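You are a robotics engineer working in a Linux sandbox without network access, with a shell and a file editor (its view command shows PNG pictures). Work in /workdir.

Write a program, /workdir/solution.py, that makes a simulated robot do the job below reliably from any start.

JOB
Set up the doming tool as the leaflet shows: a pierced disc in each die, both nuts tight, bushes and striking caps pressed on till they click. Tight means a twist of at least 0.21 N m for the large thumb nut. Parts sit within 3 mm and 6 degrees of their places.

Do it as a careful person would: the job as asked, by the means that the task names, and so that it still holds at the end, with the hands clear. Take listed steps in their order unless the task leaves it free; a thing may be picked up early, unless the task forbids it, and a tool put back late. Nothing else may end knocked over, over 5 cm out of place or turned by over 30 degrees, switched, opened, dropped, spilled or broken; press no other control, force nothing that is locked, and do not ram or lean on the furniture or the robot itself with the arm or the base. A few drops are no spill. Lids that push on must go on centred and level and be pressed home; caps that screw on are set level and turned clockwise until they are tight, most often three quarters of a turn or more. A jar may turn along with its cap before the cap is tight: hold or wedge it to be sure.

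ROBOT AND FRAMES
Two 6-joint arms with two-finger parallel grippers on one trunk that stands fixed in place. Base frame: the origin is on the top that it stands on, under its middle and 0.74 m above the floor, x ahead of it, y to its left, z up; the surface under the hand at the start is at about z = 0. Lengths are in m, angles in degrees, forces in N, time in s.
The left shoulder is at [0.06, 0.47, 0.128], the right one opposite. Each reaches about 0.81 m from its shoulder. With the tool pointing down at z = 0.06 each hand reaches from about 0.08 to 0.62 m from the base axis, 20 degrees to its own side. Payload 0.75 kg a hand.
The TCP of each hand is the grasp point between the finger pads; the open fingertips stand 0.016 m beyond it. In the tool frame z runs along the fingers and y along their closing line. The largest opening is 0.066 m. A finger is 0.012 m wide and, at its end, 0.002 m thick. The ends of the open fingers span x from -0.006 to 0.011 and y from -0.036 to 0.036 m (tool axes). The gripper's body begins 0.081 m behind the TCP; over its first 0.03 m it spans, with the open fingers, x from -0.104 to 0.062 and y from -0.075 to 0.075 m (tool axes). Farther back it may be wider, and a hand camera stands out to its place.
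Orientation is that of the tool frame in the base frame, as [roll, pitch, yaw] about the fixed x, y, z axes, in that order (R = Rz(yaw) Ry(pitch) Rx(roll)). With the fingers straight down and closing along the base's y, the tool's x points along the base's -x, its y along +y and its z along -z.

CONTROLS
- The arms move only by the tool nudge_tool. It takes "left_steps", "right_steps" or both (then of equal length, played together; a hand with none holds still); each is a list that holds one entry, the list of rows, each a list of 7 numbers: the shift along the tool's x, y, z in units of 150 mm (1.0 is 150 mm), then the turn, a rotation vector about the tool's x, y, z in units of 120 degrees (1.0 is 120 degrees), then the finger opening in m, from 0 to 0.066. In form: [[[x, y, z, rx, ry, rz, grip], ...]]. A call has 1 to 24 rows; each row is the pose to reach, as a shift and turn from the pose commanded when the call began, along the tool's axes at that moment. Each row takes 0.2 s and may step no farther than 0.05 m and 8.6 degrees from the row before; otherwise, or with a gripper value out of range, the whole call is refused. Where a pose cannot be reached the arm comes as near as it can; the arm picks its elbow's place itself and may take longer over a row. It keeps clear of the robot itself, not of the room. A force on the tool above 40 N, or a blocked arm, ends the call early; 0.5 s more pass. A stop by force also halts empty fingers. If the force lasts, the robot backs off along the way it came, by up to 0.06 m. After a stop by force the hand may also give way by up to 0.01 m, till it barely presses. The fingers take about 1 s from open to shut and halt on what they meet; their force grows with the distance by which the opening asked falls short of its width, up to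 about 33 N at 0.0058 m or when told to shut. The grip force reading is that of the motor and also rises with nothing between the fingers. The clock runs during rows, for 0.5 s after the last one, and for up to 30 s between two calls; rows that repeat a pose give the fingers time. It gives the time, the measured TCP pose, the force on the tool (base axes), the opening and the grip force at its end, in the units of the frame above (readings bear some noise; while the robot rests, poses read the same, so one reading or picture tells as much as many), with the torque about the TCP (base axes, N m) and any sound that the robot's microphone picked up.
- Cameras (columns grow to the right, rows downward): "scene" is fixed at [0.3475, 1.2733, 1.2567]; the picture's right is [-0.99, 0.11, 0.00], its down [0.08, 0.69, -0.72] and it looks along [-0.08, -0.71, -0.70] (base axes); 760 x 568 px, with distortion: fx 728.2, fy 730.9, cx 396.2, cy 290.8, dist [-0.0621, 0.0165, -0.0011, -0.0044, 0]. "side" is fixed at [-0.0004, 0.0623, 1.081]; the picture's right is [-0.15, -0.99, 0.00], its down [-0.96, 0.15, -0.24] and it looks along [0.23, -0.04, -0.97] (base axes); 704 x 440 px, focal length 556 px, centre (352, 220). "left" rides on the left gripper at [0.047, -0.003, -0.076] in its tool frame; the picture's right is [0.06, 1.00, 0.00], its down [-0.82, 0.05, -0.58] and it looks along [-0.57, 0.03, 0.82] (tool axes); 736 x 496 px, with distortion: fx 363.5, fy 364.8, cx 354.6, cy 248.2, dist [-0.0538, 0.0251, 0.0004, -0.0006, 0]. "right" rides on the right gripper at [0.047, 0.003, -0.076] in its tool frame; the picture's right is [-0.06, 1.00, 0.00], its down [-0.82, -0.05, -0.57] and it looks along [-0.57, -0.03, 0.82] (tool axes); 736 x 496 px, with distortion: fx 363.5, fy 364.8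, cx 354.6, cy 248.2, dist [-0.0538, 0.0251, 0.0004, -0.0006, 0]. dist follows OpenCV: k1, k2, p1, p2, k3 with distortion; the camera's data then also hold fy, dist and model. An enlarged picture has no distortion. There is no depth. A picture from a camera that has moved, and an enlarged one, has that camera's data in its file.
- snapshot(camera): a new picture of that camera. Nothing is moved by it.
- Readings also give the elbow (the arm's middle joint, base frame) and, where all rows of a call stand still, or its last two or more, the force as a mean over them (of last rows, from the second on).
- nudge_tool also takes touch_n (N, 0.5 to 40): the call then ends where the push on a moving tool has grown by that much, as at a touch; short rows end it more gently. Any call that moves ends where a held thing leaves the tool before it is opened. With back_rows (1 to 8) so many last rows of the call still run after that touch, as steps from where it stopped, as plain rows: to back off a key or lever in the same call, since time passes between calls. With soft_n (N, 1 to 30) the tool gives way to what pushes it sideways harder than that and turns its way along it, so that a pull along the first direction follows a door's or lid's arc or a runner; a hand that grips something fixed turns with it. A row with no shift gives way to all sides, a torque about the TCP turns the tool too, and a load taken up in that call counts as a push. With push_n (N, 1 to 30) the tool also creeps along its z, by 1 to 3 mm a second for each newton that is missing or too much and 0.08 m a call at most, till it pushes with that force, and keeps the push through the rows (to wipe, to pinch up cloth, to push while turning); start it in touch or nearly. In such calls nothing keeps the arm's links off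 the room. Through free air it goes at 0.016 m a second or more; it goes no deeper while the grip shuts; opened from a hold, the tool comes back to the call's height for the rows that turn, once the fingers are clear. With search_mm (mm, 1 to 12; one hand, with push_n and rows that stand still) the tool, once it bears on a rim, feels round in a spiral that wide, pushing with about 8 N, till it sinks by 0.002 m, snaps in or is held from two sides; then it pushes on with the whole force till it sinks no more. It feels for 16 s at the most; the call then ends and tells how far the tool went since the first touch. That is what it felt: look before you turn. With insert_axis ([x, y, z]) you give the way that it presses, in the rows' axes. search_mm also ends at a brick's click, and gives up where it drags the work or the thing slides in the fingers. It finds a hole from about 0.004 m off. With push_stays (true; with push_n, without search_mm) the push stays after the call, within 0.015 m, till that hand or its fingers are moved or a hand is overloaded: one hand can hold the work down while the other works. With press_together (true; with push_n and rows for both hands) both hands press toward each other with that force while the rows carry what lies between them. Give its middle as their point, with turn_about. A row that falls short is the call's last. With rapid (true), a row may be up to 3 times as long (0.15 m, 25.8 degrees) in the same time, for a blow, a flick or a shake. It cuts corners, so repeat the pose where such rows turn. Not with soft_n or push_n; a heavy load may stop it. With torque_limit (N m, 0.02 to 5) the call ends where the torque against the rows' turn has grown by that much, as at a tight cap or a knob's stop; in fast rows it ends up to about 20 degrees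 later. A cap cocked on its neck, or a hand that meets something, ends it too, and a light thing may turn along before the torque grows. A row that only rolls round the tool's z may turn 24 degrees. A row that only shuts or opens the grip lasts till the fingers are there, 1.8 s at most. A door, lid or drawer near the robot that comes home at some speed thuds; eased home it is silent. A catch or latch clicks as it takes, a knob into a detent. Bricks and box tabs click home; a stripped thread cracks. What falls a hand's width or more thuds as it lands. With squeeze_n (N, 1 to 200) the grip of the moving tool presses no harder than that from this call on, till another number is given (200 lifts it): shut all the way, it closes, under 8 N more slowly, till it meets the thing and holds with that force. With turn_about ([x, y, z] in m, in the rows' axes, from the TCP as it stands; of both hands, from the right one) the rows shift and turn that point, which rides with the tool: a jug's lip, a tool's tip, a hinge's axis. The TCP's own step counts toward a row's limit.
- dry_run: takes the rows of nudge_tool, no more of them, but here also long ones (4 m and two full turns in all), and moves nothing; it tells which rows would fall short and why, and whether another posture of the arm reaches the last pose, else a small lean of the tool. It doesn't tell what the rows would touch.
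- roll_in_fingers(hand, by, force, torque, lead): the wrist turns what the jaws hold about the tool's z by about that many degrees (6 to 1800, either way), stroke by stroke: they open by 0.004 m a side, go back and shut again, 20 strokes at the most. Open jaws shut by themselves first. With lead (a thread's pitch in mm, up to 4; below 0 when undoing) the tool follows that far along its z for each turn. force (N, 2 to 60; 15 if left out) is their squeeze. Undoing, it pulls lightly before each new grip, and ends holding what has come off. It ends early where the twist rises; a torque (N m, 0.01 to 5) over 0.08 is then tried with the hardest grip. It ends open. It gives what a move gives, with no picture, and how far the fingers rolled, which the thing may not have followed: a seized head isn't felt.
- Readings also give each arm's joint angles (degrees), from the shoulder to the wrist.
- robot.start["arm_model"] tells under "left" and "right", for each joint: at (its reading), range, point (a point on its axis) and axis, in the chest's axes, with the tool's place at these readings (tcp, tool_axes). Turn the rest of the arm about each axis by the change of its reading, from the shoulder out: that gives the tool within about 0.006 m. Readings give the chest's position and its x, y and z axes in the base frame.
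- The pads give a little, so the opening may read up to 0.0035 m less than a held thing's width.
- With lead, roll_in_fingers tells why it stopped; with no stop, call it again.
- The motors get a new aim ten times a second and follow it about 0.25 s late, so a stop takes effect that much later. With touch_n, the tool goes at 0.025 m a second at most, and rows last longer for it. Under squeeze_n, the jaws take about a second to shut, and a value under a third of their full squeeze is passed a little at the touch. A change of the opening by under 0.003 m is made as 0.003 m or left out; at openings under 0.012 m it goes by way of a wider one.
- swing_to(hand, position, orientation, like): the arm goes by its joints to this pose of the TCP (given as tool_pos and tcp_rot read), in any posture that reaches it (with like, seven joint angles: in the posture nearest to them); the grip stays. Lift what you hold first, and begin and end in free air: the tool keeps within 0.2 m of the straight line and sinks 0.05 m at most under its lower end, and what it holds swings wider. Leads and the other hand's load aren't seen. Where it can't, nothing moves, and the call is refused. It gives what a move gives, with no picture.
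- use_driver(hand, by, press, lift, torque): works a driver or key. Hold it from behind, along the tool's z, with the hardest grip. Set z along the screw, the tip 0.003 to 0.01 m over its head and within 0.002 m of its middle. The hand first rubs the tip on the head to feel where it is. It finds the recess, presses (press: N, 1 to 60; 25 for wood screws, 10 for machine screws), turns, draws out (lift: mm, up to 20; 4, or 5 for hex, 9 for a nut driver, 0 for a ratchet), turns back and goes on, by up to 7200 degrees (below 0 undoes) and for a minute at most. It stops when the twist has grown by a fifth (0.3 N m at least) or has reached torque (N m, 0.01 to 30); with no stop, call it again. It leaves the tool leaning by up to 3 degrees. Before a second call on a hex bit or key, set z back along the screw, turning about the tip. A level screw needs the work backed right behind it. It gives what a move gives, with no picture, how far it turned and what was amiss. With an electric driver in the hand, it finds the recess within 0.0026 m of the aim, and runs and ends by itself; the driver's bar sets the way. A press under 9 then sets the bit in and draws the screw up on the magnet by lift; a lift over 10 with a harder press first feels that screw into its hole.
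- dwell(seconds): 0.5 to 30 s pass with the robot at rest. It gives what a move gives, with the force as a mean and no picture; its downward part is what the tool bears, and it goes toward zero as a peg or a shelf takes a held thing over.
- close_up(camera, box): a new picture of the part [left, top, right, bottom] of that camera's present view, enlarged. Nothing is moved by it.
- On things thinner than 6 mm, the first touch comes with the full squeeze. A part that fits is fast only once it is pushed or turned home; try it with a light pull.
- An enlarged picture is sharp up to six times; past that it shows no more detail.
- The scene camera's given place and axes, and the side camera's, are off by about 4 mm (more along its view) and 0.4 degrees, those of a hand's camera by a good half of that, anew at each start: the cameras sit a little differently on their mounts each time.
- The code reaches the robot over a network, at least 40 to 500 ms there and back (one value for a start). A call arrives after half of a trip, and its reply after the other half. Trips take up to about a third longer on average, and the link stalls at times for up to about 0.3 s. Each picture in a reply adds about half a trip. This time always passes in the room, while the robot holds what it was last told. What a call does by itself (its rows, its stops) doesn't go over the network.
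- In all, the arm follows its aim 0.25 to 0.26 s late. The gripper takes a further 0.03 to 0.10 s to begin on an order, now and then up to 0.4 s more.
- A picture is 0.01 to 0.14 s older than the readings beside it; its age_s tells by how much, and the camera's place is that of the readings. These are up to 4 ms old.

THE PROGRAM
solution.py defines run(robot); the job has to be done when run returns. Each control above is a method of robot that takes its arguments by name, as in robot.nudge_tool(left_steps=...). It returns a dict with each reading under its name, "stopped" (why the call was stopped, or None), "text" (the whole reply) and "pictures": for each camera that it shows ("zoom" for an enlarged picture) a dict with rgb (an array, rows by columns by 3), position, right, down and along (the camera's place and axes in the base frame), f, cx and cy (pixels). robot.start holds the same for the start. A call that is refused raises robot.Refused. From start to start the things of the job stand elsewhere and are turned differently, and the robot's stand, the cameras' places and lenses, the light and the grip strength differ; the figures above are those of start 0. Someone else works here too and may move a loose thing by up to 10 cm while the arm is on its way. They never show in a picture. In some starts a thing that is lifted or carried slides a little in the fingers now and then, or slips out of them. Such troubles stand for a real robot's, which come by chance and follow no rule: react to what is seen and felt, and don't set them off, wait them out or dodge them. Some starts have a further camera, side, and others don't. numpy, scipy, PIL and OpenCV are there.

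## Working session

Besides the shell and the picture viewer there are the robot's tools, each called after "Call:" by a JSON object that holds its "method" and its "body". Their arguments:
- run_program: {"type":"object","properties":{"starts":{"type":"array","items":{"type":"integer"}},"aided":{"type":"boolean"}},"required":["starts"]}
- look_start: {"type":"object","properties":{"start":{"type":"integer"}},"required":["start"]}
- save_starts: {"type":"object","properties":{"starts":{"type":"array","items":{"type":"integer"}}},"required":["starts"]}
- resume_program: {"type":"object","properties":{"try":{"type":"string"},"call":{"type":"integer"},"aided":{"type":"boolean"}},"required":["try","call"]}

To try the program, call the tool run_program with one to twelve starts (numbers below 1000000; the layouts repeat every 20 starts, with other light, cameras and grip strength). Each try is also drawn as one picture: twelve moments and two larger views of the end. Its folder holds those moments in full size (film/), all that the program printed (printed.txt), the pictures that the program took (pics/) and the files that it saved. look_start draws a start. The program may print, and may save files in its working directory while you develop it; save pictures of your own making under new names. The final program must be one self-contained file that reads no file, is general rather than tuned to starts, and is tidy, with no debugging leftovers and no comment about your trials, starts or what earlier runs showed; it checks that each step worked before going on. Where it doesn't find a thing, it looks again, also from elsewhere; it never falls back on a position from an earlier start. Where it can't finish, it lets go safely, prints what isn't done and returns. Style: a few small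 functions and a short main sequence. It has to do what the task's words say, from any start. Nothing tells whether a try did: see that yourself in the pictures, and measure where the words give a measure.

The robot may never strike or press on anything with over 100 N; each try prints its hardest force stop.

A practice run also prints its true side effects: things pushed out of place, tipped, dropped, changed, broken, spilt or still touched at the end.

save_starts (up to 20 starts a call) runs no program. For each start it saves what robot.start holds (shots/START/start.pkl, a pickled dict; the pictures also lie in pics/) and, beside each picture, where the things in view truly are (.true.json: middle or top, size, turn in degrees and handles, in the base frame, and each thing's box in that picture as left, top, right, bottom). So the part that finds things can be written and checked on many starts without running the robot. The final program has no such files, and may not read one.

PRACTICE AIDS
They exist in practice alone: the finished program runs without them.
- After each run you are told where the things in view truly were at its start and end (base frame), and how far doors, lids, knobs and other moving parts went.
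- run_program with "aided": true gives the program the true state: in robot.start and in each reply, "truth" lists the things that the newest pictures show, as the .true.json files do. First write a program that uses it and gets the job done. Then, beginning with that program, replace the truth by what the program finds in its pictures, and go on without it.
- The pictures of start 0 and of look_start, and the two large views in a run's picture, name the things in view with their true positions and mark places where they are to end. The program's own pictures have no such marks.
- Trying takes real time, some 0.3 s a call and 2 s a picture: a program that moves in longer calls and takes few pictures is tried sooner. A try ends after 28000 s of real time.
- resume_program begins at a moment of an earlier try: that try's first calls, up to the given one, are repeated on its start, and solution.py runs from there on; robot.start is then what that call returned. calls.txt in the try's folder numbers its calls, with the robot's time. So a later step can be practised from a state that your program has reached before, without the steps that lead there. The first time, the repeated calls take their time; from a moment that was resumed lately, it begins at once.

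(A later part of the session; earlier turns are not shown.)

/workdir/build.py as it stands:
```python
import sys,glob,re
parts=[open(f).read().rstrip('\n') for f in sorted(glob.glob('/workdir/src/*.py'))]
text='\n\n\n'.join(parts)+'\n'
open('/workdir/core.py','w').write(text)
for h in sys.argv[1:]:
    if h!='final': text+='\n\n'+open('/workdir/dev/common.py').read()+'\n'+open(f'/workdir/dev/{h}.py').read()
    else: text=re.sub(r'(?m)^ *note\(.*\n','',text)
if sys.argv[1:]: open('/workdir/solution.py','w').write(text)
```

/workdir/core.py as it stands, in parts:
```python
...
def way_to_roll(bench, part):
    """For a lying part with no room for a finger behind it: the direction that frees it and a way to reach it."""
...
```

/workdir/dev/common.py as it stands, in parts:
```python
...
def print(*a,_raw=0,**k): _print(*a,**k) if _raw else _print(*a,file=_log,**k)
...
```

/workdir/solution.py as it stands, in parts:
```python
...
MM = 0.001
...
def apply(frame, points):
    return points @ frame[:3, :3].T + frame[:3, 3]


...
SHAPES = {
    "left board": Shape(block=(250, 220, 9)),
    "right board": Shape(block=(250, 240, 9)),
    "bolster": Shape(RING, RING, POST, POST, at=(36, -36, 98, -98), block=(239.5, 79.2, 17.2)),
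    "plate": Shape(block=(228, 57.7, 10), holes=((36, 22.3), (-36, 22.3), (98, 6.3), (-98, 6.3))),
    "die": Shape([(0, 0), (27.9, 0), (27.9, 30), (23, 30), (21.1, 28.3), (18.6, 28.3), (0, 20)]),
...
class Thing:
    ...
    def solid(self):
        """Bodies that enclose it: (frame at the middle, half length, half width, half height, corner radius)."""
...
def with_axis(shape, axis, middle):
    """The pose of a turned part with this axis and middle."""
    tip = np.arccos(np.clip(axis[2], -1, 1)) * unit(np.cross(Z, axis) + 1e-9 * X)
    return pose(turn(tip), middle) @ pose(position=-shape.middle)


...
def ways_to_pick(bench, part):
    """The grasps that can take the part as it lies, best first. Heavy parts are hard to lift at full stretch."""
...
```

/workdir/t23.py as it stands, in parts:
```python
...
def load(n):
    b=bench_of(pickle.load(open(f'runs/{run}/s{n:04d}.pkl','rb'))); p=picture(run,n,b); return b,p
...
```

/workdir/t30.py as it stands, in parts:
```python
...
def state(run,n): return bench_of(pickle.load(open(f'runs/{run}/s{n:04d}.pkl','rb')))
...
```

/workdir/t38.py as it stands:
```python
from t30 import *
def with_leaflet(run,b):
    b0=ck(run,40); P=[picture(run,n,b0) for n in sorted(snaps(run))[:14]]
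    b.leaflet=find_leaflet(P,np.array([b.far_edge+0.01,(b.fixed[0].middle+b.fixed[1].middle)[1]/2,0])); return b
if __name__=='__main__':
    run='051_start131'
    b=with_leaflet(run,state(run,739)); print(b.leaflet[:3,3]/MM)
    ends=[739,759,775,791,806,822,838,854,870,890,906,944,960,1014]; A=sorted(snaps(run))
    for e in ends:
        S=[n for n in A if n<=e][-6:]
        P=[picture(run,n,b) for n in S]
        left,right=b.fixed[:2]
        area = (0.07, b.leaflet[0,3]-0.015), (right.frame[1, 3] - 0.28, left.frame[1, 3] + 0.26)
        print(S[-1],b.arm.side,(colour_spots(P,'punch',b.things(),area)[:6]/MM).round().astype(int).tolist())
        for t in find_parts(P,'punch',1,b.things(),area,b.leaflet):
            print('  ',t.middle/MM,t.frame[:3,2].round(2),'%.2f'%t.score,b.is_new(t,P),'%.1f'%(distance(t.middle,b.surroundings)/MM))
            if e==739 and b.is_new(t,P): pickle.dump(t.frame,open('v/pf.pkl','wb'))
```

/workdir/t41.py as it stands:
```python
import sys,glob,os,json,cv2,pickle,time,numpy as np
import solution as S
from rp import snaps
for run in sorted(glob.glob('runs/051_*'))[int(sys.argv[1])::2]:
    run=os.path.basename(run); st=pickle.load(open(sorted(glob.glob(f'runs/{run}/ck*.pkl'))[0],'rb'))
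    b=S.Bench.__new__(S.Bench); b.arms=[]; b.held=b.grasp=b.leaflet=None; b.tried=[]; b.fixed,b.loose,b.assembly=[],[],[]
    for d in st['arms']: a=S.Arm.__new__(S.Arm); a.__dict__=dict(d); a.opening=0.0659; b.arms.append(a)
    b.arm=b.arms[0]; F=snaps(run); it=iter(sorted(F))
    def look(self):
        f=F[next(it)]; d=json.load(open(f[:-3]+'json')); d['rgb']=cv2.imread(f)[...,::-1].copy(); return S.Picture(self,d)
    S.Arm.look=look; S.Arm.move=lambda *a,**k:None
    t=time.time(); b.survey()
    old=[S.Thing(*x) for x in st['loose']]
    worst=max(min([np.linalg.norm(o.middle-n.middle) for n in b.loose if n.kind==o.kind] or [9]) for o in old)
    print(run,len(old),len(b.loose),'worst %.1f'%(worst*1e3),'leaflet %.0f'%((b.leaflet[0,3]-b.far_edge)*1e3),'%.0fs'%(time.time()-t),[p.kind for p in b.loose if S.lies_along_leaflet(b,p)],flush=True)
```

```bash
cd /workdir; python3 build.py; cat > t49.py <<'E'
from t38 import *
run='051_start131'
b=with_leaflet(run,state(run,739)); b.loose=[t for t in b.loose if t.kind!='punch']
f=pickle.load(open('v/pf.pkl','rb')); p=Thing('punch',f); print(p.middle/MM, f[:3,2])
r=way_to_roll(b,p); print('leaflet', r and (r[0].round(2), r[1].cost, r[1].arm.side))
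sh=SHAPES['punch']; rr=sh.radius
for t in b.fixed[:2]+b.assembly[:1]:
    l,w,h=t.solid[0][1:4]; h*=2; gap=np.sqrt(max(rr*rr-max(rr-h,0)**2,0))
    for n,e,a in ((X,l,Y),(-X,l,Y),(Y,w,X),(-Y,w,X)):
        q=apply(t.frame,n*(e+gap)+0.03*a+rr*Z)
        if q[0]<b.far_edge and abs(q[1]+0.09)<0.3:
            part=Thing('punch',with_axis(sh,t.frame[:3,:3]@a,q)); W=ways_to_pick(b,part); r=way_to_roll(b,part)
            print(t.kind,(q/MM).round(),'%.1f'%W[0].cost if W else None, r and (r[0].round(2), round(r[1].cost,1), r[1].arm.side),flush=True)
E
(python3 t49.py > v/t49.txt 2>&1 &) ; rm -rf old/src_j; cp -r src old/src_j; python3 build.py final; python3 lint.py; awk 'length>120' solution.py; wc solution.py; sleep 45; cat v/t49.txt
```

```text
long pick 28
long __init__ 28
 1815 11804 92097 solution.py
[ 498.56 -198.17   16.12] [ 0.03 -1.   -0.  ]
leaflet (array([-1.  , -0.03,  0.  ]), np.float64(0.6280208704258267), 'right')
left board [372.  54.  18.] 0.0 None
right board [ 200. -339.   18.] 9.6 (array([-1.  ,  0.01,  0.  ]), np.float64(0.0), 'right')
right board [ 371. -235.   18.] 0.0 None
bolster [263.  52.  18.] None None
bolster [ 213. -219.   18.] 2.5 None
bolster [216. -49.  18.] None (array([-0.98,  0.18,  0.  ]), np.float64(1.6), 'right')
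bolster [330. -70.  18.] 11.5 (array([ 0.98, -0.18, -0.  ]), np.float64(2.2), 'right')
```

```bash
cd /workdir; time (python3 t41.py 0 & python3 t41.py 1; wait) 2>&1 | cut -c1-200; grep -n "note(" solution.py | head
```

```text
Traceback (most recent call last):
  File "/workdir/t41.py", line 15, in <module>
    print(run,len(old),len(b.loose),'worst %.1f'%(worst*1e3),'leaflet %.0f'%((b.leaflet[0,3]-b.far_edge)*1e3),'%.0fs'%(time.time()-t),[p.kind for p in b.loose if S.lies_along_leaflet(b,p)],flush=True)
                                                                                                                                                                  ^^^^^^^^^^^^^^^^^^^^
AttributeError: module 'solution' has no attribute 'lies_along_leaflet'
Traceback (most recent call last):
  File "/workdir/t41.py", line 15, in <module>
    print(run,len(old),len(b.loose),'worst %.1f'%(worst*1e3),'leaflet %.0f'%((b.leaflet[0,3]-b.far_edge)*1e3),'%.0fs'%(time.time()-t),[p.kind for p in b.loose if S.lies_along_leaflet(b,p)],flush=True)
                                                                                                                                                                  ^^^^^^^^^^^^^^^^^^^^
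AttributeError: module 'solution' has no attribute 'lies_along_leaflet'
real	0m18.723s
user	0m35.106s
sys	0m0.959s
```

```bash
cd /workdir; sed -i 's/\[p.kind for p in b.loose if S.lies_along_leaflet(b,p)\]/[p.kind for p in b.loose if S.way_to_roll(b,p)]/' t41.py; time (python3 t41.py 0 & python3 t41.py 1; wait) 2>&1 | cut -c1-200
```

```text
051_start124 17 17 worst 0.1 leaflet 44 15s []
051_start120 17 17 worst 0.1 leaflet 28 15s []
051_start126 17 17 worst 0.0 leaflet 26 13s []
051_start125 17 17 worst 0.0 leaflet 52 18s []
051_start128 17 17 worst 0.1 leaflet 54 14s []
051_start127 17 17 worst 0.1 leaflet 44 14s []
051_start130 17 17 worst 0.0 leaflet 40 14s []
051_start129 17 17 worst 0.1 leaflet 38 13s []
051_start135 17 17 worst 0.1 leaflet 32 13s []
051_start131 17 17 worst 0.0 leaflet 42 16s []
051_start140 17 17 worst 0.4 leaflet 28 16s []
051_start154 17 17 worst 0.1 leaflet 18 39s []
real	1m48.682s
user	3m18.449s
sys	0m1.977s
```

Call:
{"method": "run_program", "body": {"starts": [216,217,218,219,220,221,222,223,224,225,226,227]}}

```text
start 216: the program ran to its end; ended at 1122 s after 754 calls; force stops 0; side effects: none; picture: runs/054_start216/film.png
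truly, at the start (base frame, m): die bolster middle [0.325, -0.077, 0.046], turned -17.0 degrees; guide plate middle [0.326, -0.455, 0.026], turned -7.0 degrees; cup die middle [0.43, 0.205, 0.024], turned -22.0 degrees; pierced disc middle [0.35, 0.255, 0.024], turned -90.0 degrees; post sleeve middle [0.225, 0.181, 0.03], turned -159.0 degrees; thick washer middle [0.285, 0.265, 0.021], turned -90.0 degrees; doming punch middle [0.435, -0.203, 0.018], turned -5.0 degrees; cup die middle [0.402, 0.091, 0.024], turned -42.0 degrees; pierced disc middle [0.35, 0.18, 0.024], turned -90.0 degrees; post sleeve middle [0.247, 0.085, 0.03], turned -7.0 degrees; thick washer middle [0.285, 0.15, 0.021], turned -90.0 degrees; doming punch middle [0.423, -0.381, 0.044], turned -97.0 degrees; large thumb nut middle [0.437, 0.28, 0.017], turned -180.0 degrees; guide bush middle [0.346, -0.286, 0.02], turned -97.0 degrees; striking cap middle [0.29, -0.248, 0.019], turned -83.0 degrees; large thumb nut middle [0.326, 0.06, 0.009], turned -91.0 degrees
truly, at the end (base frame, m): die bolster middle [0.325, -0.077, 0.046], turned -17.0 degrees; guide plate middle [0.325, -0.077, 0.065], turned -17.0 degrees; cup die middle [0.359, -0.088, 0.033], turned -24.0 degrees; pierced disc middle [0.36, -0.089, 0.046], turned -96.0 degrees; post sleeve middle [0.418, -0.106, 0.039], turned 138.0 degrees; thick washer middle [0.231, -0.048, 0.072], turned -80.0 degrees; doming punch middle [0.359, -0.088, 0.082], turned -132.0 degrees; cup die middle [0.291, -0.066, 0.033], turned -30.0 degrees; pierced disc middle [0.292, -0.066, 0.046], turned -108.0 degrees; post sleeve middle [0.231, -0.048, 0.039], turned -9.0 degrees; thick washer middle [0.418, -0.107, 0.072], turned -120.0 degrees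; doming punch middle [0.291, -0.067, 0.082], turned -54.0 degrees; large thumb nut middle [0.232, -0.048, 0.081], turned -175.0 degrees; guide bush middle [0.359, -0.088, 0.071], turned -84.0 degrees; striking cap middle [0.359, -0.088, 0.118], turned -53.0 degrees; large thumb nut middle [0.419, -0.106, 0.081], turned -83.0 degrees

start 217: the program ran to its end; ended at 1319 s after 813 calls; force stops 0; side effects: none; picture: runs/054_start217/film.png
truly, at the start (base frame, m): die bolster middle [0.332, -0.084, 0.046], turned 177.0 degrees; guide plate middle [0.336, -0.516, 0.026], turned 5.0 degrees; cup die middle [0.43, 0.182, 0.024], turned -90.0 degrees; pierced disc middle [0.35, 0.205, 0.024], turned -90.0 degrees; post sleeve middle [0.243, 0.16, 0.03], turned 64.0 degrees; thick washer middle [0.285, 0.215, 0.021], turned -90.0 degrees; doming punch middle [0.409, -0.285, 0.035], turned 1.0 degrees; cup die middle [0.43, 0.078, 0.024], turned -90.0 degrees; pierced disc middle [0.35, 0.13, 0.024], turned -90.0 degrees; post sleeve middle [0.351, 0.053, 0.03], turned 175.0 degrees; thick washer middle [0.285, 0.1, 0.021], turned -90.0 degrees; doming punch middle [0.417, -0.425, 0.044], turned -85.0 degrees; large thumb nut middle [0.231, 0.232, 0.017], turned 72.0 degrees; guide bush middle [0.323, -0.347, 0.02], turned -85.0 degrees; striking cap middle [0.252, -0.308, 0.016], turned -75.0 degrees; large thumb nut middle [0.231, 0.012, 0.012], turned 77.0 degrees
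truly, at the end (base frame, m): die bolster middle [0.332, -0.085, 0.046], turned 178.0 degrees; guide plate middle [0.332, -0.085, 0.065], turned -2.0 degrees; cup die middle [0.368, -0.086, 0.033], turned 133.0 degrees; pierced disc middle [0.297, -0.084, 0.046], turned 30.0 degrees; post sleeve middle [0.43, -0.089, 0.039], turned -55.0 degrees; thick washer middle [0.234, -0.081, 0.072], turned -117.0 degrees; doming punch middle [0.296, -0.084, 0.082], turned 28.0 degrees; cup die middle [0.297, -0.084, 0.033], turned -79.0 degrees; pierced disc middle [0.368, -0.086, 0.046], turned -94.0 degrees; post sleeve middle [0.235, -0.081, 0.039], turned 158.0 degrees; thick washer middle [0.43, -0.089, 0.072], turned 174.0 degrees; doming punch middle [0.368, -0.087, 0.082], turned 65.0 degrees; large thumb nut middle [0.234, -0.081, 0.081], turned 68.0 degrees; guide bush middle [0.368, -0.087, 0.071], turned -76.0 degrees; striking cap middle [0.368, -0.086, 0.118], turned -126.0 degrees; large thumb nut middle [0.43, -0.089, 0.081], turned 99.0 degrees
disc: it isn't where it should be
punch: stopped in row 5 (right hand): the held thing left the tool; the commanded pose is now the measured one
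cap: it isn't where it should be

start 218: the program ran to its end; ended at 1160 s after 728 calls; force stops 0; side effects: none; picture: runs/054_start218/film.png
truly, at the start (base frame, m): die bolster middle [0.229, -0.081, 0.046], turned 35.0 degrees; guide plate middle [0.295, -0.405, 0.026], turned 0.0 degrees; cup die middle [0.387, 0.341, 0.024], turned 114.0 degrees; pierced disc middle [0.305, 0.311, 0.024], turned -94.0 degrees; post sleeve middle [0.257, 0.155, 0.03], turned 49.0 degrees; thick washer middle [0.241, 0.325, 0.021], turned -94.0 degrees; doming punch middle [0.383, -0.235, 0.044], turned -90.0 degrees; cup die middle [0.374, 0.126, 0.024], turned 98.0 degrees; pierced disc middle [0.301, 0.236, 0.024], turned -94.0 degrees; post sleeve middle [0.25, 0.256, 0.03], turned 11.0 degrees; thick washer middle [0.234, 0.21, 0.021], turned -94.0 degrees; doming punch middle [0.383, -0.32, 0.044], turned -90.0 degrees; large thumb nut middle [0.192, 0.244, 0.017], turned 149.0 degrees; guide bush middle [0.295, -0.235, 0.02], turned -90.0 degrees; striking cap middle [0.21, -0.235, 0.019], turned -90.0 degrees; large thumb nut middle [0.191, 0.192, 0.017], turned -94.0 degrees
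truly, at the end (base frame, m): die bolster middle [0.229, -0.08, 0.046], turned 35.0 degrees; guide plate middle [0.23, -0.08, 0.065], turned 35.0 degrees; cup die middle [0.2, -0.101, 0.033], turned -30.0 degrees; pierced disc middle [0.259, -0.059, 0.046], turned -104.0 degrees; post sleeve middle [0.149, -0.137, 0.039], turned -36.0 degrees; thick washer middle [0.309, -0.024, 0.072], turned -95.0 degrees; doming punch middle [0.26, -0.06, 0.082], turned -55.0 degrees; cup die middle [0.258, -0.059, 0.033], turned 134.0 degrees; pierced disc middle [0.2, -0.101, 0.046], turned -119.0 degrees; post sleeve middle [0.31, -0.024, 0.039], turned 60.0 degrees; thick washer middle [0.149, -0.137, 0.072], turned -164.0 degrees; doming punch middle [0.201, -0.101, 0.082], turned -70.0 degrees; large thumb nut middle [0.309, -0.024, 0.081], turned -46.0 degrees; guide bush middle [0.2, -0.101, 0.071], turned -56.0 degrees; striking cap middle [0.26, -0.06, 0.118], turned -84.0 degrees; large thumb nut middle [0.149, -0.137, 0.081], turned -172.0 degrees
bush: it isn't where it should be

start 219: the program ran to its end; ended at 1244 s after 789 calls; force stops 0; side effects: none; picture: runs/054_start219/film.png
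truly, at the start (base frame, m): die bolster middle [0.3, -0.048, 0.046], turned 11.0 degrees; guide plate middle [0.324, -0.482, 0.026], turned -6.0 degrees; cup die middle [0.421, 0.283, 0.024], turned -165.0 degrees; pierced disc middle [0.35, 0.255, 0.024], turned -90.0 degrees; post sleeve middle [0.336, 0.115, 0.03], turned -8.0 degrees; thick washer middle [0.285, 0.265, 0.021], turned -90.0 degrees; doming punch middle [0.418, -0.238, 0.035], turned -27.0 degrees; cup die middle [0.43, 0.128, 0.024], turned -90.0 degrees; pierced disc middle [0.35, 0.18, 0.024], turned -90.0 degrees; post sleeve middle [0.33, 0.04, 0.011], turned -177.0 degrees; thick washer middle [0.285, 0.15, 0.021], turned -90.0 degrees; doming punch middle [0.42, -0.406, 0.044], turned -96.0 degrees; large thumb nut middle [0.223, 0.229, 0.017], turned 165.0 degrees; guide bush middle [0.344, -0.272, 0.018], turned 24.0 degrees; striking cap middle [0.236, -0.29, 0.019], turned 14.0 degrees; large thumb nut middle [0.228, 0.094, 0.017], turned -45.0 degrees
truly, at the end (base frame, m): die bolster middle [0.3, -0.049, 0.046], turned 10.0 degrees; guide plate middle [0.3, -0.049, 0.065], turned 10.0 degrees; cup die middle [0.265, -0.055, 0.033], turned 69.0 degrees; pierced disc middle [0.335, -0.043, 0.046], turned -109.0 degrees; post sleeve middle [0.396, -0.032, 0.039], turned 43.0 degrees; thick washer middle [0.204, -0.065, 0.072], turned -127.0 degrees; doming punch middle [0.264, -0.055, 0.082], turned 9.0 degrees; cup die middle [0.336, -0.043, 0.033], turned -66.0 degrees; pierced disc middle [0.265, -0.056, 0.046], turned -125.0 degrees; post sleeve middle [0.204, -0.066, 0.039], turned 51.0 degrees; thick washer middle [0.396, -0.032, 0.072], turned -121.0 degrees; doming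 punch middle [0.335, -0.042, 0.082], turned -60.0 degrees; large thumb nut middle [0.203, -0.066, 0.081], turned 85.0 degrees; guide bush middle [0.265, -0.055, 0.071], turned 19.0 degrees; striking cap middle [0.264, -0.055, 0.118], turned 68.0 degrees; large thumb nut middle [0.396, -0.032, 0.081], turned -148.0 degrees
punch: stopped in row 5 (right hand): the held thing left the tool; the commanded pose is now the measured one

start 220: the program ran to its end; ended at 1408 s after 818 calls; force stops 0; side effects: none; picture: runs/054_start220/film.png
truly, at the start (base frame, m): die bolster middle [0.328, -0.013, 0.046], turned -89.0 degrees; guide plate middle [0.333, -0.365, 0.026], turned -5.0 degrees; cup die middle [0.43, 0.332, 0.024], turned -90.0 degrees; pierced disc middle [0.35, 0.355, 0.024], turned -90.0 degrees; post sleeve middle [0.355, 0.178, 0.03], turned 39.0 degrees; thick washer middle [0.285, 0.365, 0.021], turned -90.0 degrees; doming punch middle [0.409, -0.11, 0.018], turned 175.0 degrees; cup die middle [0.43, 0.228, 0.024], turned -90.0 degrees; pierced disc middle [0.35, 0.28, 0.024], turned -90.0 degrees; post sleeve middle [0.257, 0.184, 0.03], turned 41.0 degrees; thick washer middle [0.285, 0.25, 0.021], turned -90.0 degrees; doming punch middle [0.429, -0.288, 0.044], turned -95.0 degrees; large thumb nut middle [0.243, 0.325, 0.017], turned -90.0 degrees; guide bush middle [0.334, -0.2, 0.02], turned -140.0 degrees; striking cap middle [0.235, -0.18, 0.019], turned 144.0 degrees; large thumb nut middle [0.404, 0.151, 0.008], turned 11.0 degrees
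truly, at the end (base frame, m): die bolster middle [0.328, -0.013, 0.046], turned -89.0 degrees; guide plate middle [0.329, -0.013, 0.065], turned 91.0 degrees; cup die middle [0.329, -0.049, 0.033], turned -120.0 degrees; pierced disc middle [0.329, -0.05, 0.046], turned -116.0 degrees; post sleeve middle [0.326, 0.085, 0.039], turned 27.0 degrees; thick washer middle [0.33, -0.111, 0.072], turned 76.0 degrees; doming punch middle [0.329, -0.048, 0.082], turned 150.0 degrees; cup die middle [0.328, 0.022, 0.033], turned -119.0 degrees; pierced disc middle [0.328, 0.023, 0.046], turned -118.0 degrees; post sleeve middle [0.33, -0.111, 0.039], turned 54.0 degrees; thick washer middle [0.326, 0.084, 0.072], turned -105.0 degrees; doming punch middle [0.329, 0.023, 0.082], turned -64.0 degrees; large thumb nut middle [0.327, 0.085, 0.081], turned -157.0 degrees; guide bush middle [0.328, 0.023, 0.071], turned -109.0 degrees; striking cap middle [0.329, -0.048, 0.118], turned 130.0 degrees; large thumb nut middle [0.33, -0.111, 0.081], turned 9.0 degrees

start 221: the program ran to its end; ended at 1241 s after 747 calls; force stops 0; side effects: none; picture: runs/054_start221/film.png
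truly, at the start (base frame, m): die bolster middle [0.322, -0.09, 0.046], turned -94.0 degrees; guide plate middle [0.345, -0.455, 0.026], turned 0.0 degrees; cup die middle [0.43, 0.232, 0.024], turned -90.0 degrees; pierced disc middle [0.35, 0.255, 0.024], turned -90.0 degrees; post sleeve middle [0.193, 0.031, 0.011], turned -179.0 degrees; thick washer middle [0.285, 0.265, 0.021], turned -90.0 degrees; doming punch middle [0.433, -0.285, 0.044], turned -90.0 degrees; cup die middle [0.415, 0.08, 0.024], turned 81.0 degrees; pierced disc middle [0.35, 0.18, 0.024], turned -90.0 degrees; post sleeve middle [0.232, 0.273, 0.03], turned 19.0 degrees; thick washer middle [0.285, 0.15, 0.021], turned -90.0 degrees; doming punch middle [0.433, -0.37, 0.044], turned -90.0 degrees; large thumb nut middle [0.243, 0.225, 0.017], turned -90.0 degrees; guide bush middle [0.314, -0.251, 0.02], turned 0.0 degrees; striking cap middle [0.219, -0.251, 0.016], turned -40.0 degrees; large thumb nut middle [0.236, 0.181, 0.017], turned -173.0 degrees
truly, at the end (base frame, m): die bolster middle [0.322, -0.09, 0.046], turned -94.0 degrees; guide plate middle [0.322, -0.09, 0.065], turned 86.0 degrees; cup die middle [0.319, -0.125, 0.033], turned -109.0 degrees; pierced disc middle [0.319, -0.126, 0.046], turned 72.0 degrees; post sleeve middle [0.315, -0.188, 0.039], turned -94.0 degrees; thick washer middle [0.329, 0.008, 0.072], turned -110.0 degrees; doming punch middle [0.325, -0.054, 0.082], turned -79.0 degrees; cup die middle [0.325, -0.054, 0.033], turned 62.0 degrees; pierced disc middle [0.325, -0.054, 0.046], turned -110.0 degrees; post sleeve middle [0.328, 0.007, 0.039], turned -6.0 degrees; thick washer middle [0.316, -0.188, 0.072], turned -92.0 degrees; doming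 punch middle [0.319, -0.126, 0.082], turned -78.0 degrees; large thumb nut middle [0.315, -0.188, 0.081], turned 160.0 degrees; guide bush middle [0.319, -0.126, 0.071], turned -18.0 degrees; striking cap middle [0.319, -0.126, 0.118], turned -119.0 degrees; large thumb nut middle [0.328, 0.008, 0.081], turned -171.0 degrees
cap: it isn't where it should be

start 222: the program ran to its end; ended at 1305 s after 725 calls; force stops 0; side effects: none; picture: runs/054_start222/film.png
truly, at the start (base frame, m): die bolster middle [0.274, -0.098, 0.046], turned 40.0 degrees; guide plate middle [0.33, -0.446, 0.026], turned -5.0 degrees; cup die middle [0.423, 0.229, 0.024], turned -87.0 degrees; pierced disc middle [0.342, 0.247, 0.024], turned -87.0 degrees; post sleeve middle [0.281, 0.186, 0.03], turned 84.0 degrees; thick washer middle [0.276, 0.253, 0.021], turned -87.0 degrees; doming punch middle [0.431, -0.284, 0.044], turned -95.0 degrees; cup die middle [0.436, 0.11, 0.024], turned -123.0 degrees; pierced disc middle [0.346, 0.172, 0.024], turned -87.0 degrees; post sleeve middle [0.308, 0.087, 0.03], turned -120.0 degrees; thick washer middle [0.283, 0.138, 0.021], turned -87.0 degrees; doming punch middle [0.424, -0.368, 0.044], turned -95.0 degrees; large thumb nut middle [0.237, 0.211, 0.017], turned -87.0 degrees; guide bush middle [0.344, -0.276, 0.02], turned -95.0 degrees; striking cap middle [0.259, -0.269, 0.019], turned -95.0 degrees; large thumb nut middle [0.226, 0.106, 0.017], turned -54.0 degrees
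truly, at the end (base frame, m): die bolster middle [0.274, -0.098, 0.046], turned 40.0 degrees; guide plate middle [0.275, -0.097, 0.065], turned 40.0 degrees; cup die middle [0.302, -0.074, 0.033], turned 87.0 degrees; pierced disc middle [0.302, -0.074, 0.046], turned -91.0 degrees; post sleeve middle [0.198, -0.16, 0.039], turned -102.0 degrees; thick washer middle [0.35, -0.035, 0.072], turned -96.0 degrees; doming punch middle [0.247, -0.12, 0.082], turned -55.0 degrees; cup die middle [0.247, -0.12, 0.033], turned -158.0 degrees; pierced disc middle [0.246, -0.12, 0.046], turned -136.0 degrees; post sleeve middle [0.35, -0.035, 0.039], turned -126.0 degrees; thick washer middle [0.199, -0.16, 0.072], turned -93.0 degrees; doming punch middle [0.303, -0.074, 0.082], turned -55.0 degrees; large thumb nut middle [0.35, -0.035, 0.081], turned -171.0 degrees; guide bush middle [0.302, -0.074, 0.071], turned -70.0 degrees; striking cap middle [0.247, -0.12, 0.118], turned -70.0 degrees; large thumb nut middle [0.199, -0.16, 0.081], turned -49.0 degrees

start 223: the program ran to its end; ended at 1302 s after 707 calls; force stops 0; side effects: none; picture: runs/054_start223/film.png
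truly, at the start (base frame, m): die bolster middle [0.239, -0.123, 0.046], turned -161.0 degrees; guide plate middle [0.295, -0.505, 0.026], turned 0.0 degrees; cup die middle [0.379, 0.201, 0.024], turned -10.0 degrees; pierced disc middle [0.297, 0.206, 0.024], turned -90.0 degrees; post sleeve middle [0.336, -0.016, 0.011], turned -179.0 degrees; thick washer middle [0.232, 0.215, 0.021], turned -90.0 degrees; doming punch middle [0.383, -0.335, 0.044], turned -90.0 degrees; cup die middle [0.381, 0.111, 0.024], turned 150.0 degrees; pierced disc middle [0.297, 0.131, 0.024], turned -90.0 degrees; post sleeve middle [0.179, 0.025, 0.03], turned 170.0 degrees; thick washer middle [0.233, 0.1, 0.021], turned -90.0 degrees; doming punch middle [0.383, -0.42, 0.044], turned -90.0 degrees; large thumb nut middle [0.19, 0.175, 0.017], turned -90.0 degrees; guide bush middle [0.25, -0.291, 0.018], turned 51.0 degrees; striking cap middle [0.164, -0.345, 0.017], turned -147.0 degrees; large thumb nut middle [0.185, 0.132, 0.017], turned 95.0 degrees
truly, at the end (base frame, m): die bolster middle [0.239, -0.123, 0.046], turned -161.0 degrees; guide plate middle [0.239, -0.123, 0.065], turned 19.0 degrees; cup die middle [0.205, -0.134, 0.033], turned -66.0 degrees; pierced disc middle [0.271, -0.112, 0.046], turned -80.0 degrees; post sleeve middle [0.146, -0.154, 0.039], turned -49.0 degrees; thick washer middle [0.146, -0.155, 0.072], turned -84.0 degrees; doming punch middle [0.272, -0.111, 0.082], turned -55.0 degrees; cup die middle [0.272, -0.112, 0.033], turned 155.0 degrees; pierced disc middle [0.205, -0.134, 0.046], turned -115.0 degrees; post sleeve middle [0.332, -0.091, 0.039], turned 145.0 degrees; thick washer middle [0.332, -0.091, 0.072], turned -114.0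 degrees; doming punch middle [0.204, -0.134, 0.082], turned -56.0 degrees; large thumb nut middle [0.146, -0.155, 0.081], turned -148.0 degrees; guide bush middle [0.204, -0.134, 0.071], turned 28.0 degrees; striking cap middle [0.204, -0.134, 0.118], turned -146.0 degrees; large thumb nut middle [0.331, -0.092, 0.081], turned -162.0 degrees

start 224: the program ran to its end; ended at 1368 s after 844 calls; force stops 0; side effects: none; picture: runs/054_start224/film.png
truly, at the start (base frame, m): die bolster middle [0.282, -0.135, 0.046], turned -166.0 degrees; guide plate middle [0.345, -0.505, 0.026], turned 0.0 degrees; cup die middle [0.434, 0.207, 0.024], turned 88.0 degrees; pierced disc middle [0.349, 0.204, 0.024], turned -93.0 degrees; post sleeve middle [0.356, 0.043, 0.03], turned -161.0 degrees; thick washer middle [0.285, 0.218, 0.021], turned -93.0 degrees; doming punch middle [0.44, -0.242, 0.018], turned -1.0 degrees; cup die middle [0.422, 0.073, 0.024], turned -93.0 degrees; pierced disc middle [0.345, 0.129, 0.024], turned -93.0 degrees; post sleeve middle [0.22, 0.115, 0.03], turned -104.0 degrees; thick washer middle [0.278, 0.103, 0.021], turned -93.0 degrees; doming punch middle [0.408, -0.385, 0.044], turned 174.0 degrees; large thumb nut middle [0.271, 0.171, 0.017], turned 80.0 degrees; guide bush middle [0.327, -0.314, 0.02], turned -144.0 degrees; striking cap middle [0.26, -0.335, 0.019], turned -90.0 degrees; large thumb nut middle [0.224, 0.041, 0.017], turned -23.0 degrees
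truly, at the end (base frame, m): die bolster middle [0.282, -0.135, 0.046], turned -166.0 degrees; guide plate middle [0.282, -0.135, 0.065], turned 13.0 degrees; cup die middle [0.317, -0.126, 0.033], turned 147.0 degrees; pierced disc middle [0.247, -0.142, 0.046], turned -111.0 degrees; post sleeve middle [0.377, -0.112, 0.039], turned 169.0 degrees; thick washer middle [0.187, -0.158, 0.072], turned 101.0 degrees; doming punch middle [0.248, -0.143, 0.082], turned -136.0 degrees; cup die middle [0.247, -0.143, 0.033], turned -127.0 degrees; pierced disc middle [0.317, -0.126, 0.046], turned 85.0 degrees; post sleeve middle [0.187, -0.158, 0.039], turned -117.0 degrees; thick washer middle [0.377, -0.111, 0.072], turned 86.0 degrees; doming punch middle [0.317, -0.126, 0.082], turned -141.0 degrees; large thumb nut middle [0.187, -0.158, 0.081], turned 19.0 degrees; guide bush middle [0.317, -0.126, 0.071], turned -115.0 degrees; striking cap middle [0.248, -0.143, 0.118], turned -62.0 degrees; large thumb nut middle [0.377, -0.112, 0.081], turned -123.0 degrees
die: stopped in row 5 (left hand): the held thing left the tool; the commanded pose is now the measured one
punch: it doesn't sit in its seat

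start 225: the program ran to its end; ended at 1052 s after 726 calls; force stops 0; side effects: none; picture: runs/054_start225/film.png
truly, at the start (base frame, m): die bolster middle [0.229, 0.028, 0.046], turned 7.0 degrees; guide plate middle [0.28, -0.317, 0.026], turned -1.0 degrees; cup die middle [0.38, 0.382, 0.024], turned -90.0 degrees; pierced disc middle [0.3, 0.405, 0.024], turned -90.0 degrees; post sleeve middle [0.3, 0.252, 0.03], turned -90.0 degrees; thick washer middle [0.235, 0.415, 0.021], turned -90.0 degrees; doming punch middle [0.379, -0.081, 0.035], turned -111.0 degrees; cup die middle [0.38, 0.278, 0.024], turned -90.0 degrees; pierced disc middle [0.3, 0.33, 0.024], turned -90.0 degrees; post sleeve middle [0.31, 0.201, 0.021], turned 47.0 degrees; thick washer middle [0.235, 0.3, 0.021], turned -90.0 degrees; doming punch middle [0.37, -0.234, 0.044], turned -91.0 degrees; large thumb nut middle [0.199, 0.231, 0.017], turned -4.0 degrees; guide bush middle [0.313, -0.16, 0.02], turned -178.0 degrees; striking cap middle [0.208, -0.166, 0.019], turned -148.0 degrees; large thumb nut middle [0.221, 0.341, 0.017], turned -94.0 degrees
truly, at the end (base frame, m): die bolster middle [0.229, 0.028, 0.046], turned 7.0 degrees; guide plate middle [0.228, 0.028, 0.065], turned 7.0 degrees; cup die middle [0.193, 0.024, 0.033], turned -112.0 degrees; post sleeve middle [0.326, 0.04, 0.039], turned -89.0 degrees; thick washer middle [0.132, 0.017, 0.072], turned -127.0 degrees; doming punch middle [0.192, 0.024, 0.082], turned -73.0 degrees; cup die middle [0.265, 0.033, 0.033], turned -98.0 degrees; pierced disc middle [0.264, 0.033, 0.046], turned -96.0 degrees; post sleeve middle [0.132, 0.017, 0.039], turned 52.0 degrees; thick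 washer middle [0.326, 0.04, 0.072], turned -100.0 degrees; doming punch middle [0.264, 0.033, 0.082], turned -158.0 degrees; large thumb nut middle [0.132, 0.017, 0.081], turned -100.0 degrees; guide bush middle [0.193, 0.024, 0.071], turned -156.0 degrees; striking cap middle [0.192, 0.024, 0.118], turned -126.0 degrees; large thumb nut middle [0.326, 0.04, 0.081], turned -102.0 degrees; guide bush middle [0.264, 0.033, 0.071], turned -74.0 degrees

start 226: the program ran to its end; ended at 1469 s after 775 calls; force stops 3, the hardest at 40 N; side effects: none; picture: runs/054_start226/film.png
truly, at the start (base frame, m): die bolster middle [0.293, -0.103, 0.046], turned 154.0 degrees; guide plate middle [0.324, -0.444, 0.026], turned -3.0 degrees; cup die middle [0.427, 0.264, 0.024], turned 10.0 degrees; pierced disc middle [0.35, 0.255, 0.024], turned -90.0 degrees; post sleeve middle [0.211, 0.04, 0.011], turned -179.0 degrees; thick washer middle [0.285, 0.265, 0.021], turned -90.0 degrees; doming punch middle [0.422, -0.279, 0.044], turned -93.0 degrees; cup die middle [0.43, 0.128, 0.024], turned -90.0 degrees; pierced disc middle [0.35, 0.18, 0.024], turned -90.0 degrees; post sleeve middle [0.222, 0.174, 0.03], turned -148.0 degrees; thick washer middle [0.285, 0.15, 0.021], turned -90.0 degrees; doming punch middle [0.417, -0.364, 0.044], turned -93.0 degrees; large thumb nut middle [0.272, 0.194, 0.017], turned -113.0 degrees; guide bush middle [0.343, -0.266, 0.02], turned -44.0 degrees; striking cap middle [0.24, -0.25, 0.019], turned 73.0 degrees; large thumb nut middle [0.307, 0.089, 0.017], turned -101.0 degrees
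truly, at the end (base frame, m): die bolster middle [0.293, -0.103, 0.046], turned 154.0 degrees; guide plate middle [0.292, -0.103, 0.065], turned -26.0 degrees; cup die middle [0.261, -0.088, 0.033], turned 17.0 degrees; pierced disc middle [0.325, -0.119, 0.046], turned 36.0 degrees; post sleeve middle [0.381, -0.147, 0.039], turned -32.0 degrees; thick washer middle [0.205, -0.06, 0.072], turned -13.0 degrees; doming punch middle [0.26, -0.087, 0.082], turned -61.0 degrees; cup die middle [0.324, -0.119, 0.033], turned -86.0 degrees; pierced disc middle [0.261, -0.088, 0.046], turned -123.0 degrees; post sleeve middle [0.204, -0.06, 0.039], turned -159.0 degrees; thick washer middle [0.381, -0.146, 0.072], turned 92.0 degrees; doming punch middle [0.325, -0.119, 0.082], turned -63.0 degrees; large thumb nut middle [0.381, -0.146, 0.081], turned 123.0 degrees; guide bush middle [0.26, -0.087, 0.071], turned -41.0 degrees; striking cap middle [0.325, -0.119, 0.118], turned 91.0 degrees; large thumb nut middle [0.205, -0.06, 0.081], turned -149.0 degrees
punch: stopped in row 5 (right hand): the held thing left the tool; the commanded pose is now the measured one

start 227: the program ran to its end; ended at 1205 s after 786 calls; force stops 0; side effects: none; picture: runs/054_start227/film.png
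truly, at the start (base frame, m): die bolster middle [0.288, -0.039, 0.046], turned -91.0 degrees; guide plate middle [0.345, -0.405, 0.026], turned 0.0 degrees; cup die middle [0.423, 0.322, 0.024], turned -141.0 degrees; pierced disc middle [0.35, 0.305, 0.024], turned -90.0 degrees; post sleeve middle [0.224, 0.223, 0.03], turned -153.0 degrees; thick washer middle [0.285, 0.315, 0.021], turned -90.0 degrees; doming punch middle [0.425, -0.134, 0.018], turned 3.0 degrees; cup die middle [0.435, 0.143, 0.024], turned 56.0 degrees; pierced disc middle [0.35, 0.23, 0.024], turned -90.0 degrees; post sleeve middle [0.298, 0.099, 0.02], turned -36.0 degrees; thick washer middle [0.285, 0.2, 0.021], turned -90.0 degrees; doming punch middle [0.433, -0.32, 0.044], turned -90.0 degrees; large thumb nut middle [0.243, 0.275, 0.017], turned -90.0 degrees; guide bush middle [0.348, -0.217, 0.02], turned 77.0 degrees; striking cap middle [0.263, -0.205, 0.019], turned 167.0 degrees; large thumb nut middle [0.228, 0.327, 0.017], turned 58.0 degrees
truly, at the end (base frame, m): die bolster middle [0.288, -0.039, 0.046], turned -91.0 degrees; guide plate middle [0.287, -0.039, 0.065], turned 89.0 degrees; cup die middle [0.288, -0.003, 0.033], turned 173.0 degrees; pierced disc middle [0.289, -0.002, 0.046], turned -120.0 degrees; post sleeve middle [0.29, 0.059, 0.039], turned -169.0 degrees; thick washer middle [0.29, 0.059, 0.072], turned -117.0 degrees; doming punch middle [0.287, -0.075, 0.082], turned -7.0 degrees; cup die middle [0.287, -0.076, 0.033], turned 39.0 degrees; pierced disc middle [0.287, -0.075, 0.046], turned -106.0 degrees; post sleeve middle [0.285, -0.137, 0.039], turned 32.0 degrees; thick washer middle [0.286, -0.137, 0.072], turned -78.0 degrees;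 doming punch middle [0.288, -0.003, 0.082], turned -46.0 degrees; large thumb nut middle [0.285, -0.137, 0.081], turned -158.0 degrees; guide bush middle [0.286, -0.075, 0.071], turned 91.0 degrees; striking cap middle [0.288, -0.003, 0.118], turned 180.0 degrees; large thumb nut middle [0.29, 0.059, 0.081], turned 35.0 degrees
nut: stopped in row 4 (left hand): the held thing left the tool; the commanded pose is now the measured one
```

```bash
cd /workdir; python3 t42.py 054; cat t42.py; ls runs/054_start225; cat runs/054_start225/printed.txt
```

```text
import cv2,glob,numpy as np,sys,os
sys.path.insert(0,'/workdir')
from rp import snaps
O=[]
for d in sorted(glob.glob('/workdir/runs/%s_*'%sys.argv[1])):
    f=sorted(glob.glob(d+'/film/*.png'))[-1]; im=cv2.imread(f); hsv=cv2.cvtColor(im,cv2.COLOR_BGR2HSV)
    m=((hsv[...,0]>19)&(hsv[...,0]<32)&(hsv[...,1]>150)&(hsv[...,2]>90)).astype(np.uint8)
    o=((hsv[...,0]>6)&(hsv[...,0]<15)&(hsv[...,1]>150)&(hsv[...,2]>70)).astype(np.uint8)
    bl=((hsv[...,0]>98)&(hsv[...,0]<115)&(hsv[...,1]>50)&(hsv[...,2]>70)).astype(np.uint8)
    s=np.minimum(cv2.GaussianBlur(m.astype(np.float32),(0,0),14),cv2.GaussianBlur(bl.astype(np.float32),(0,0),14))
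    y,x=np.unravel_index(s.argmax(),s.shape); h=im.shape[0]//7
    y=np.clip(y,h,im.shape[0]-h); x=np.clip(x,h*4//3,im.shape[1]-h*4//3)
    c=cv2.resize(im[y-h:y+h,x-h*4//3:x+h*4//3],(440,330),interpolation=cv2.INTER_CUBIC); c=(255*(c/255.)**.7).astype(np.uint8)
    cv2.putText(c,os.path.basename(d),(5,16),0,0.55,(0,255,255),1,cv2.LINE_AA); O.append(c)
while len(O)%4: O.append(np.zeros_like(O[0]))
cv2.imwrite('/workdir/v/b.png',np.vstack([np.hstack(O[i:i+4]) for i in range(0,len(O),4)]))
calls.txt
film
film.png
pics
printed.txt
solution.py
```

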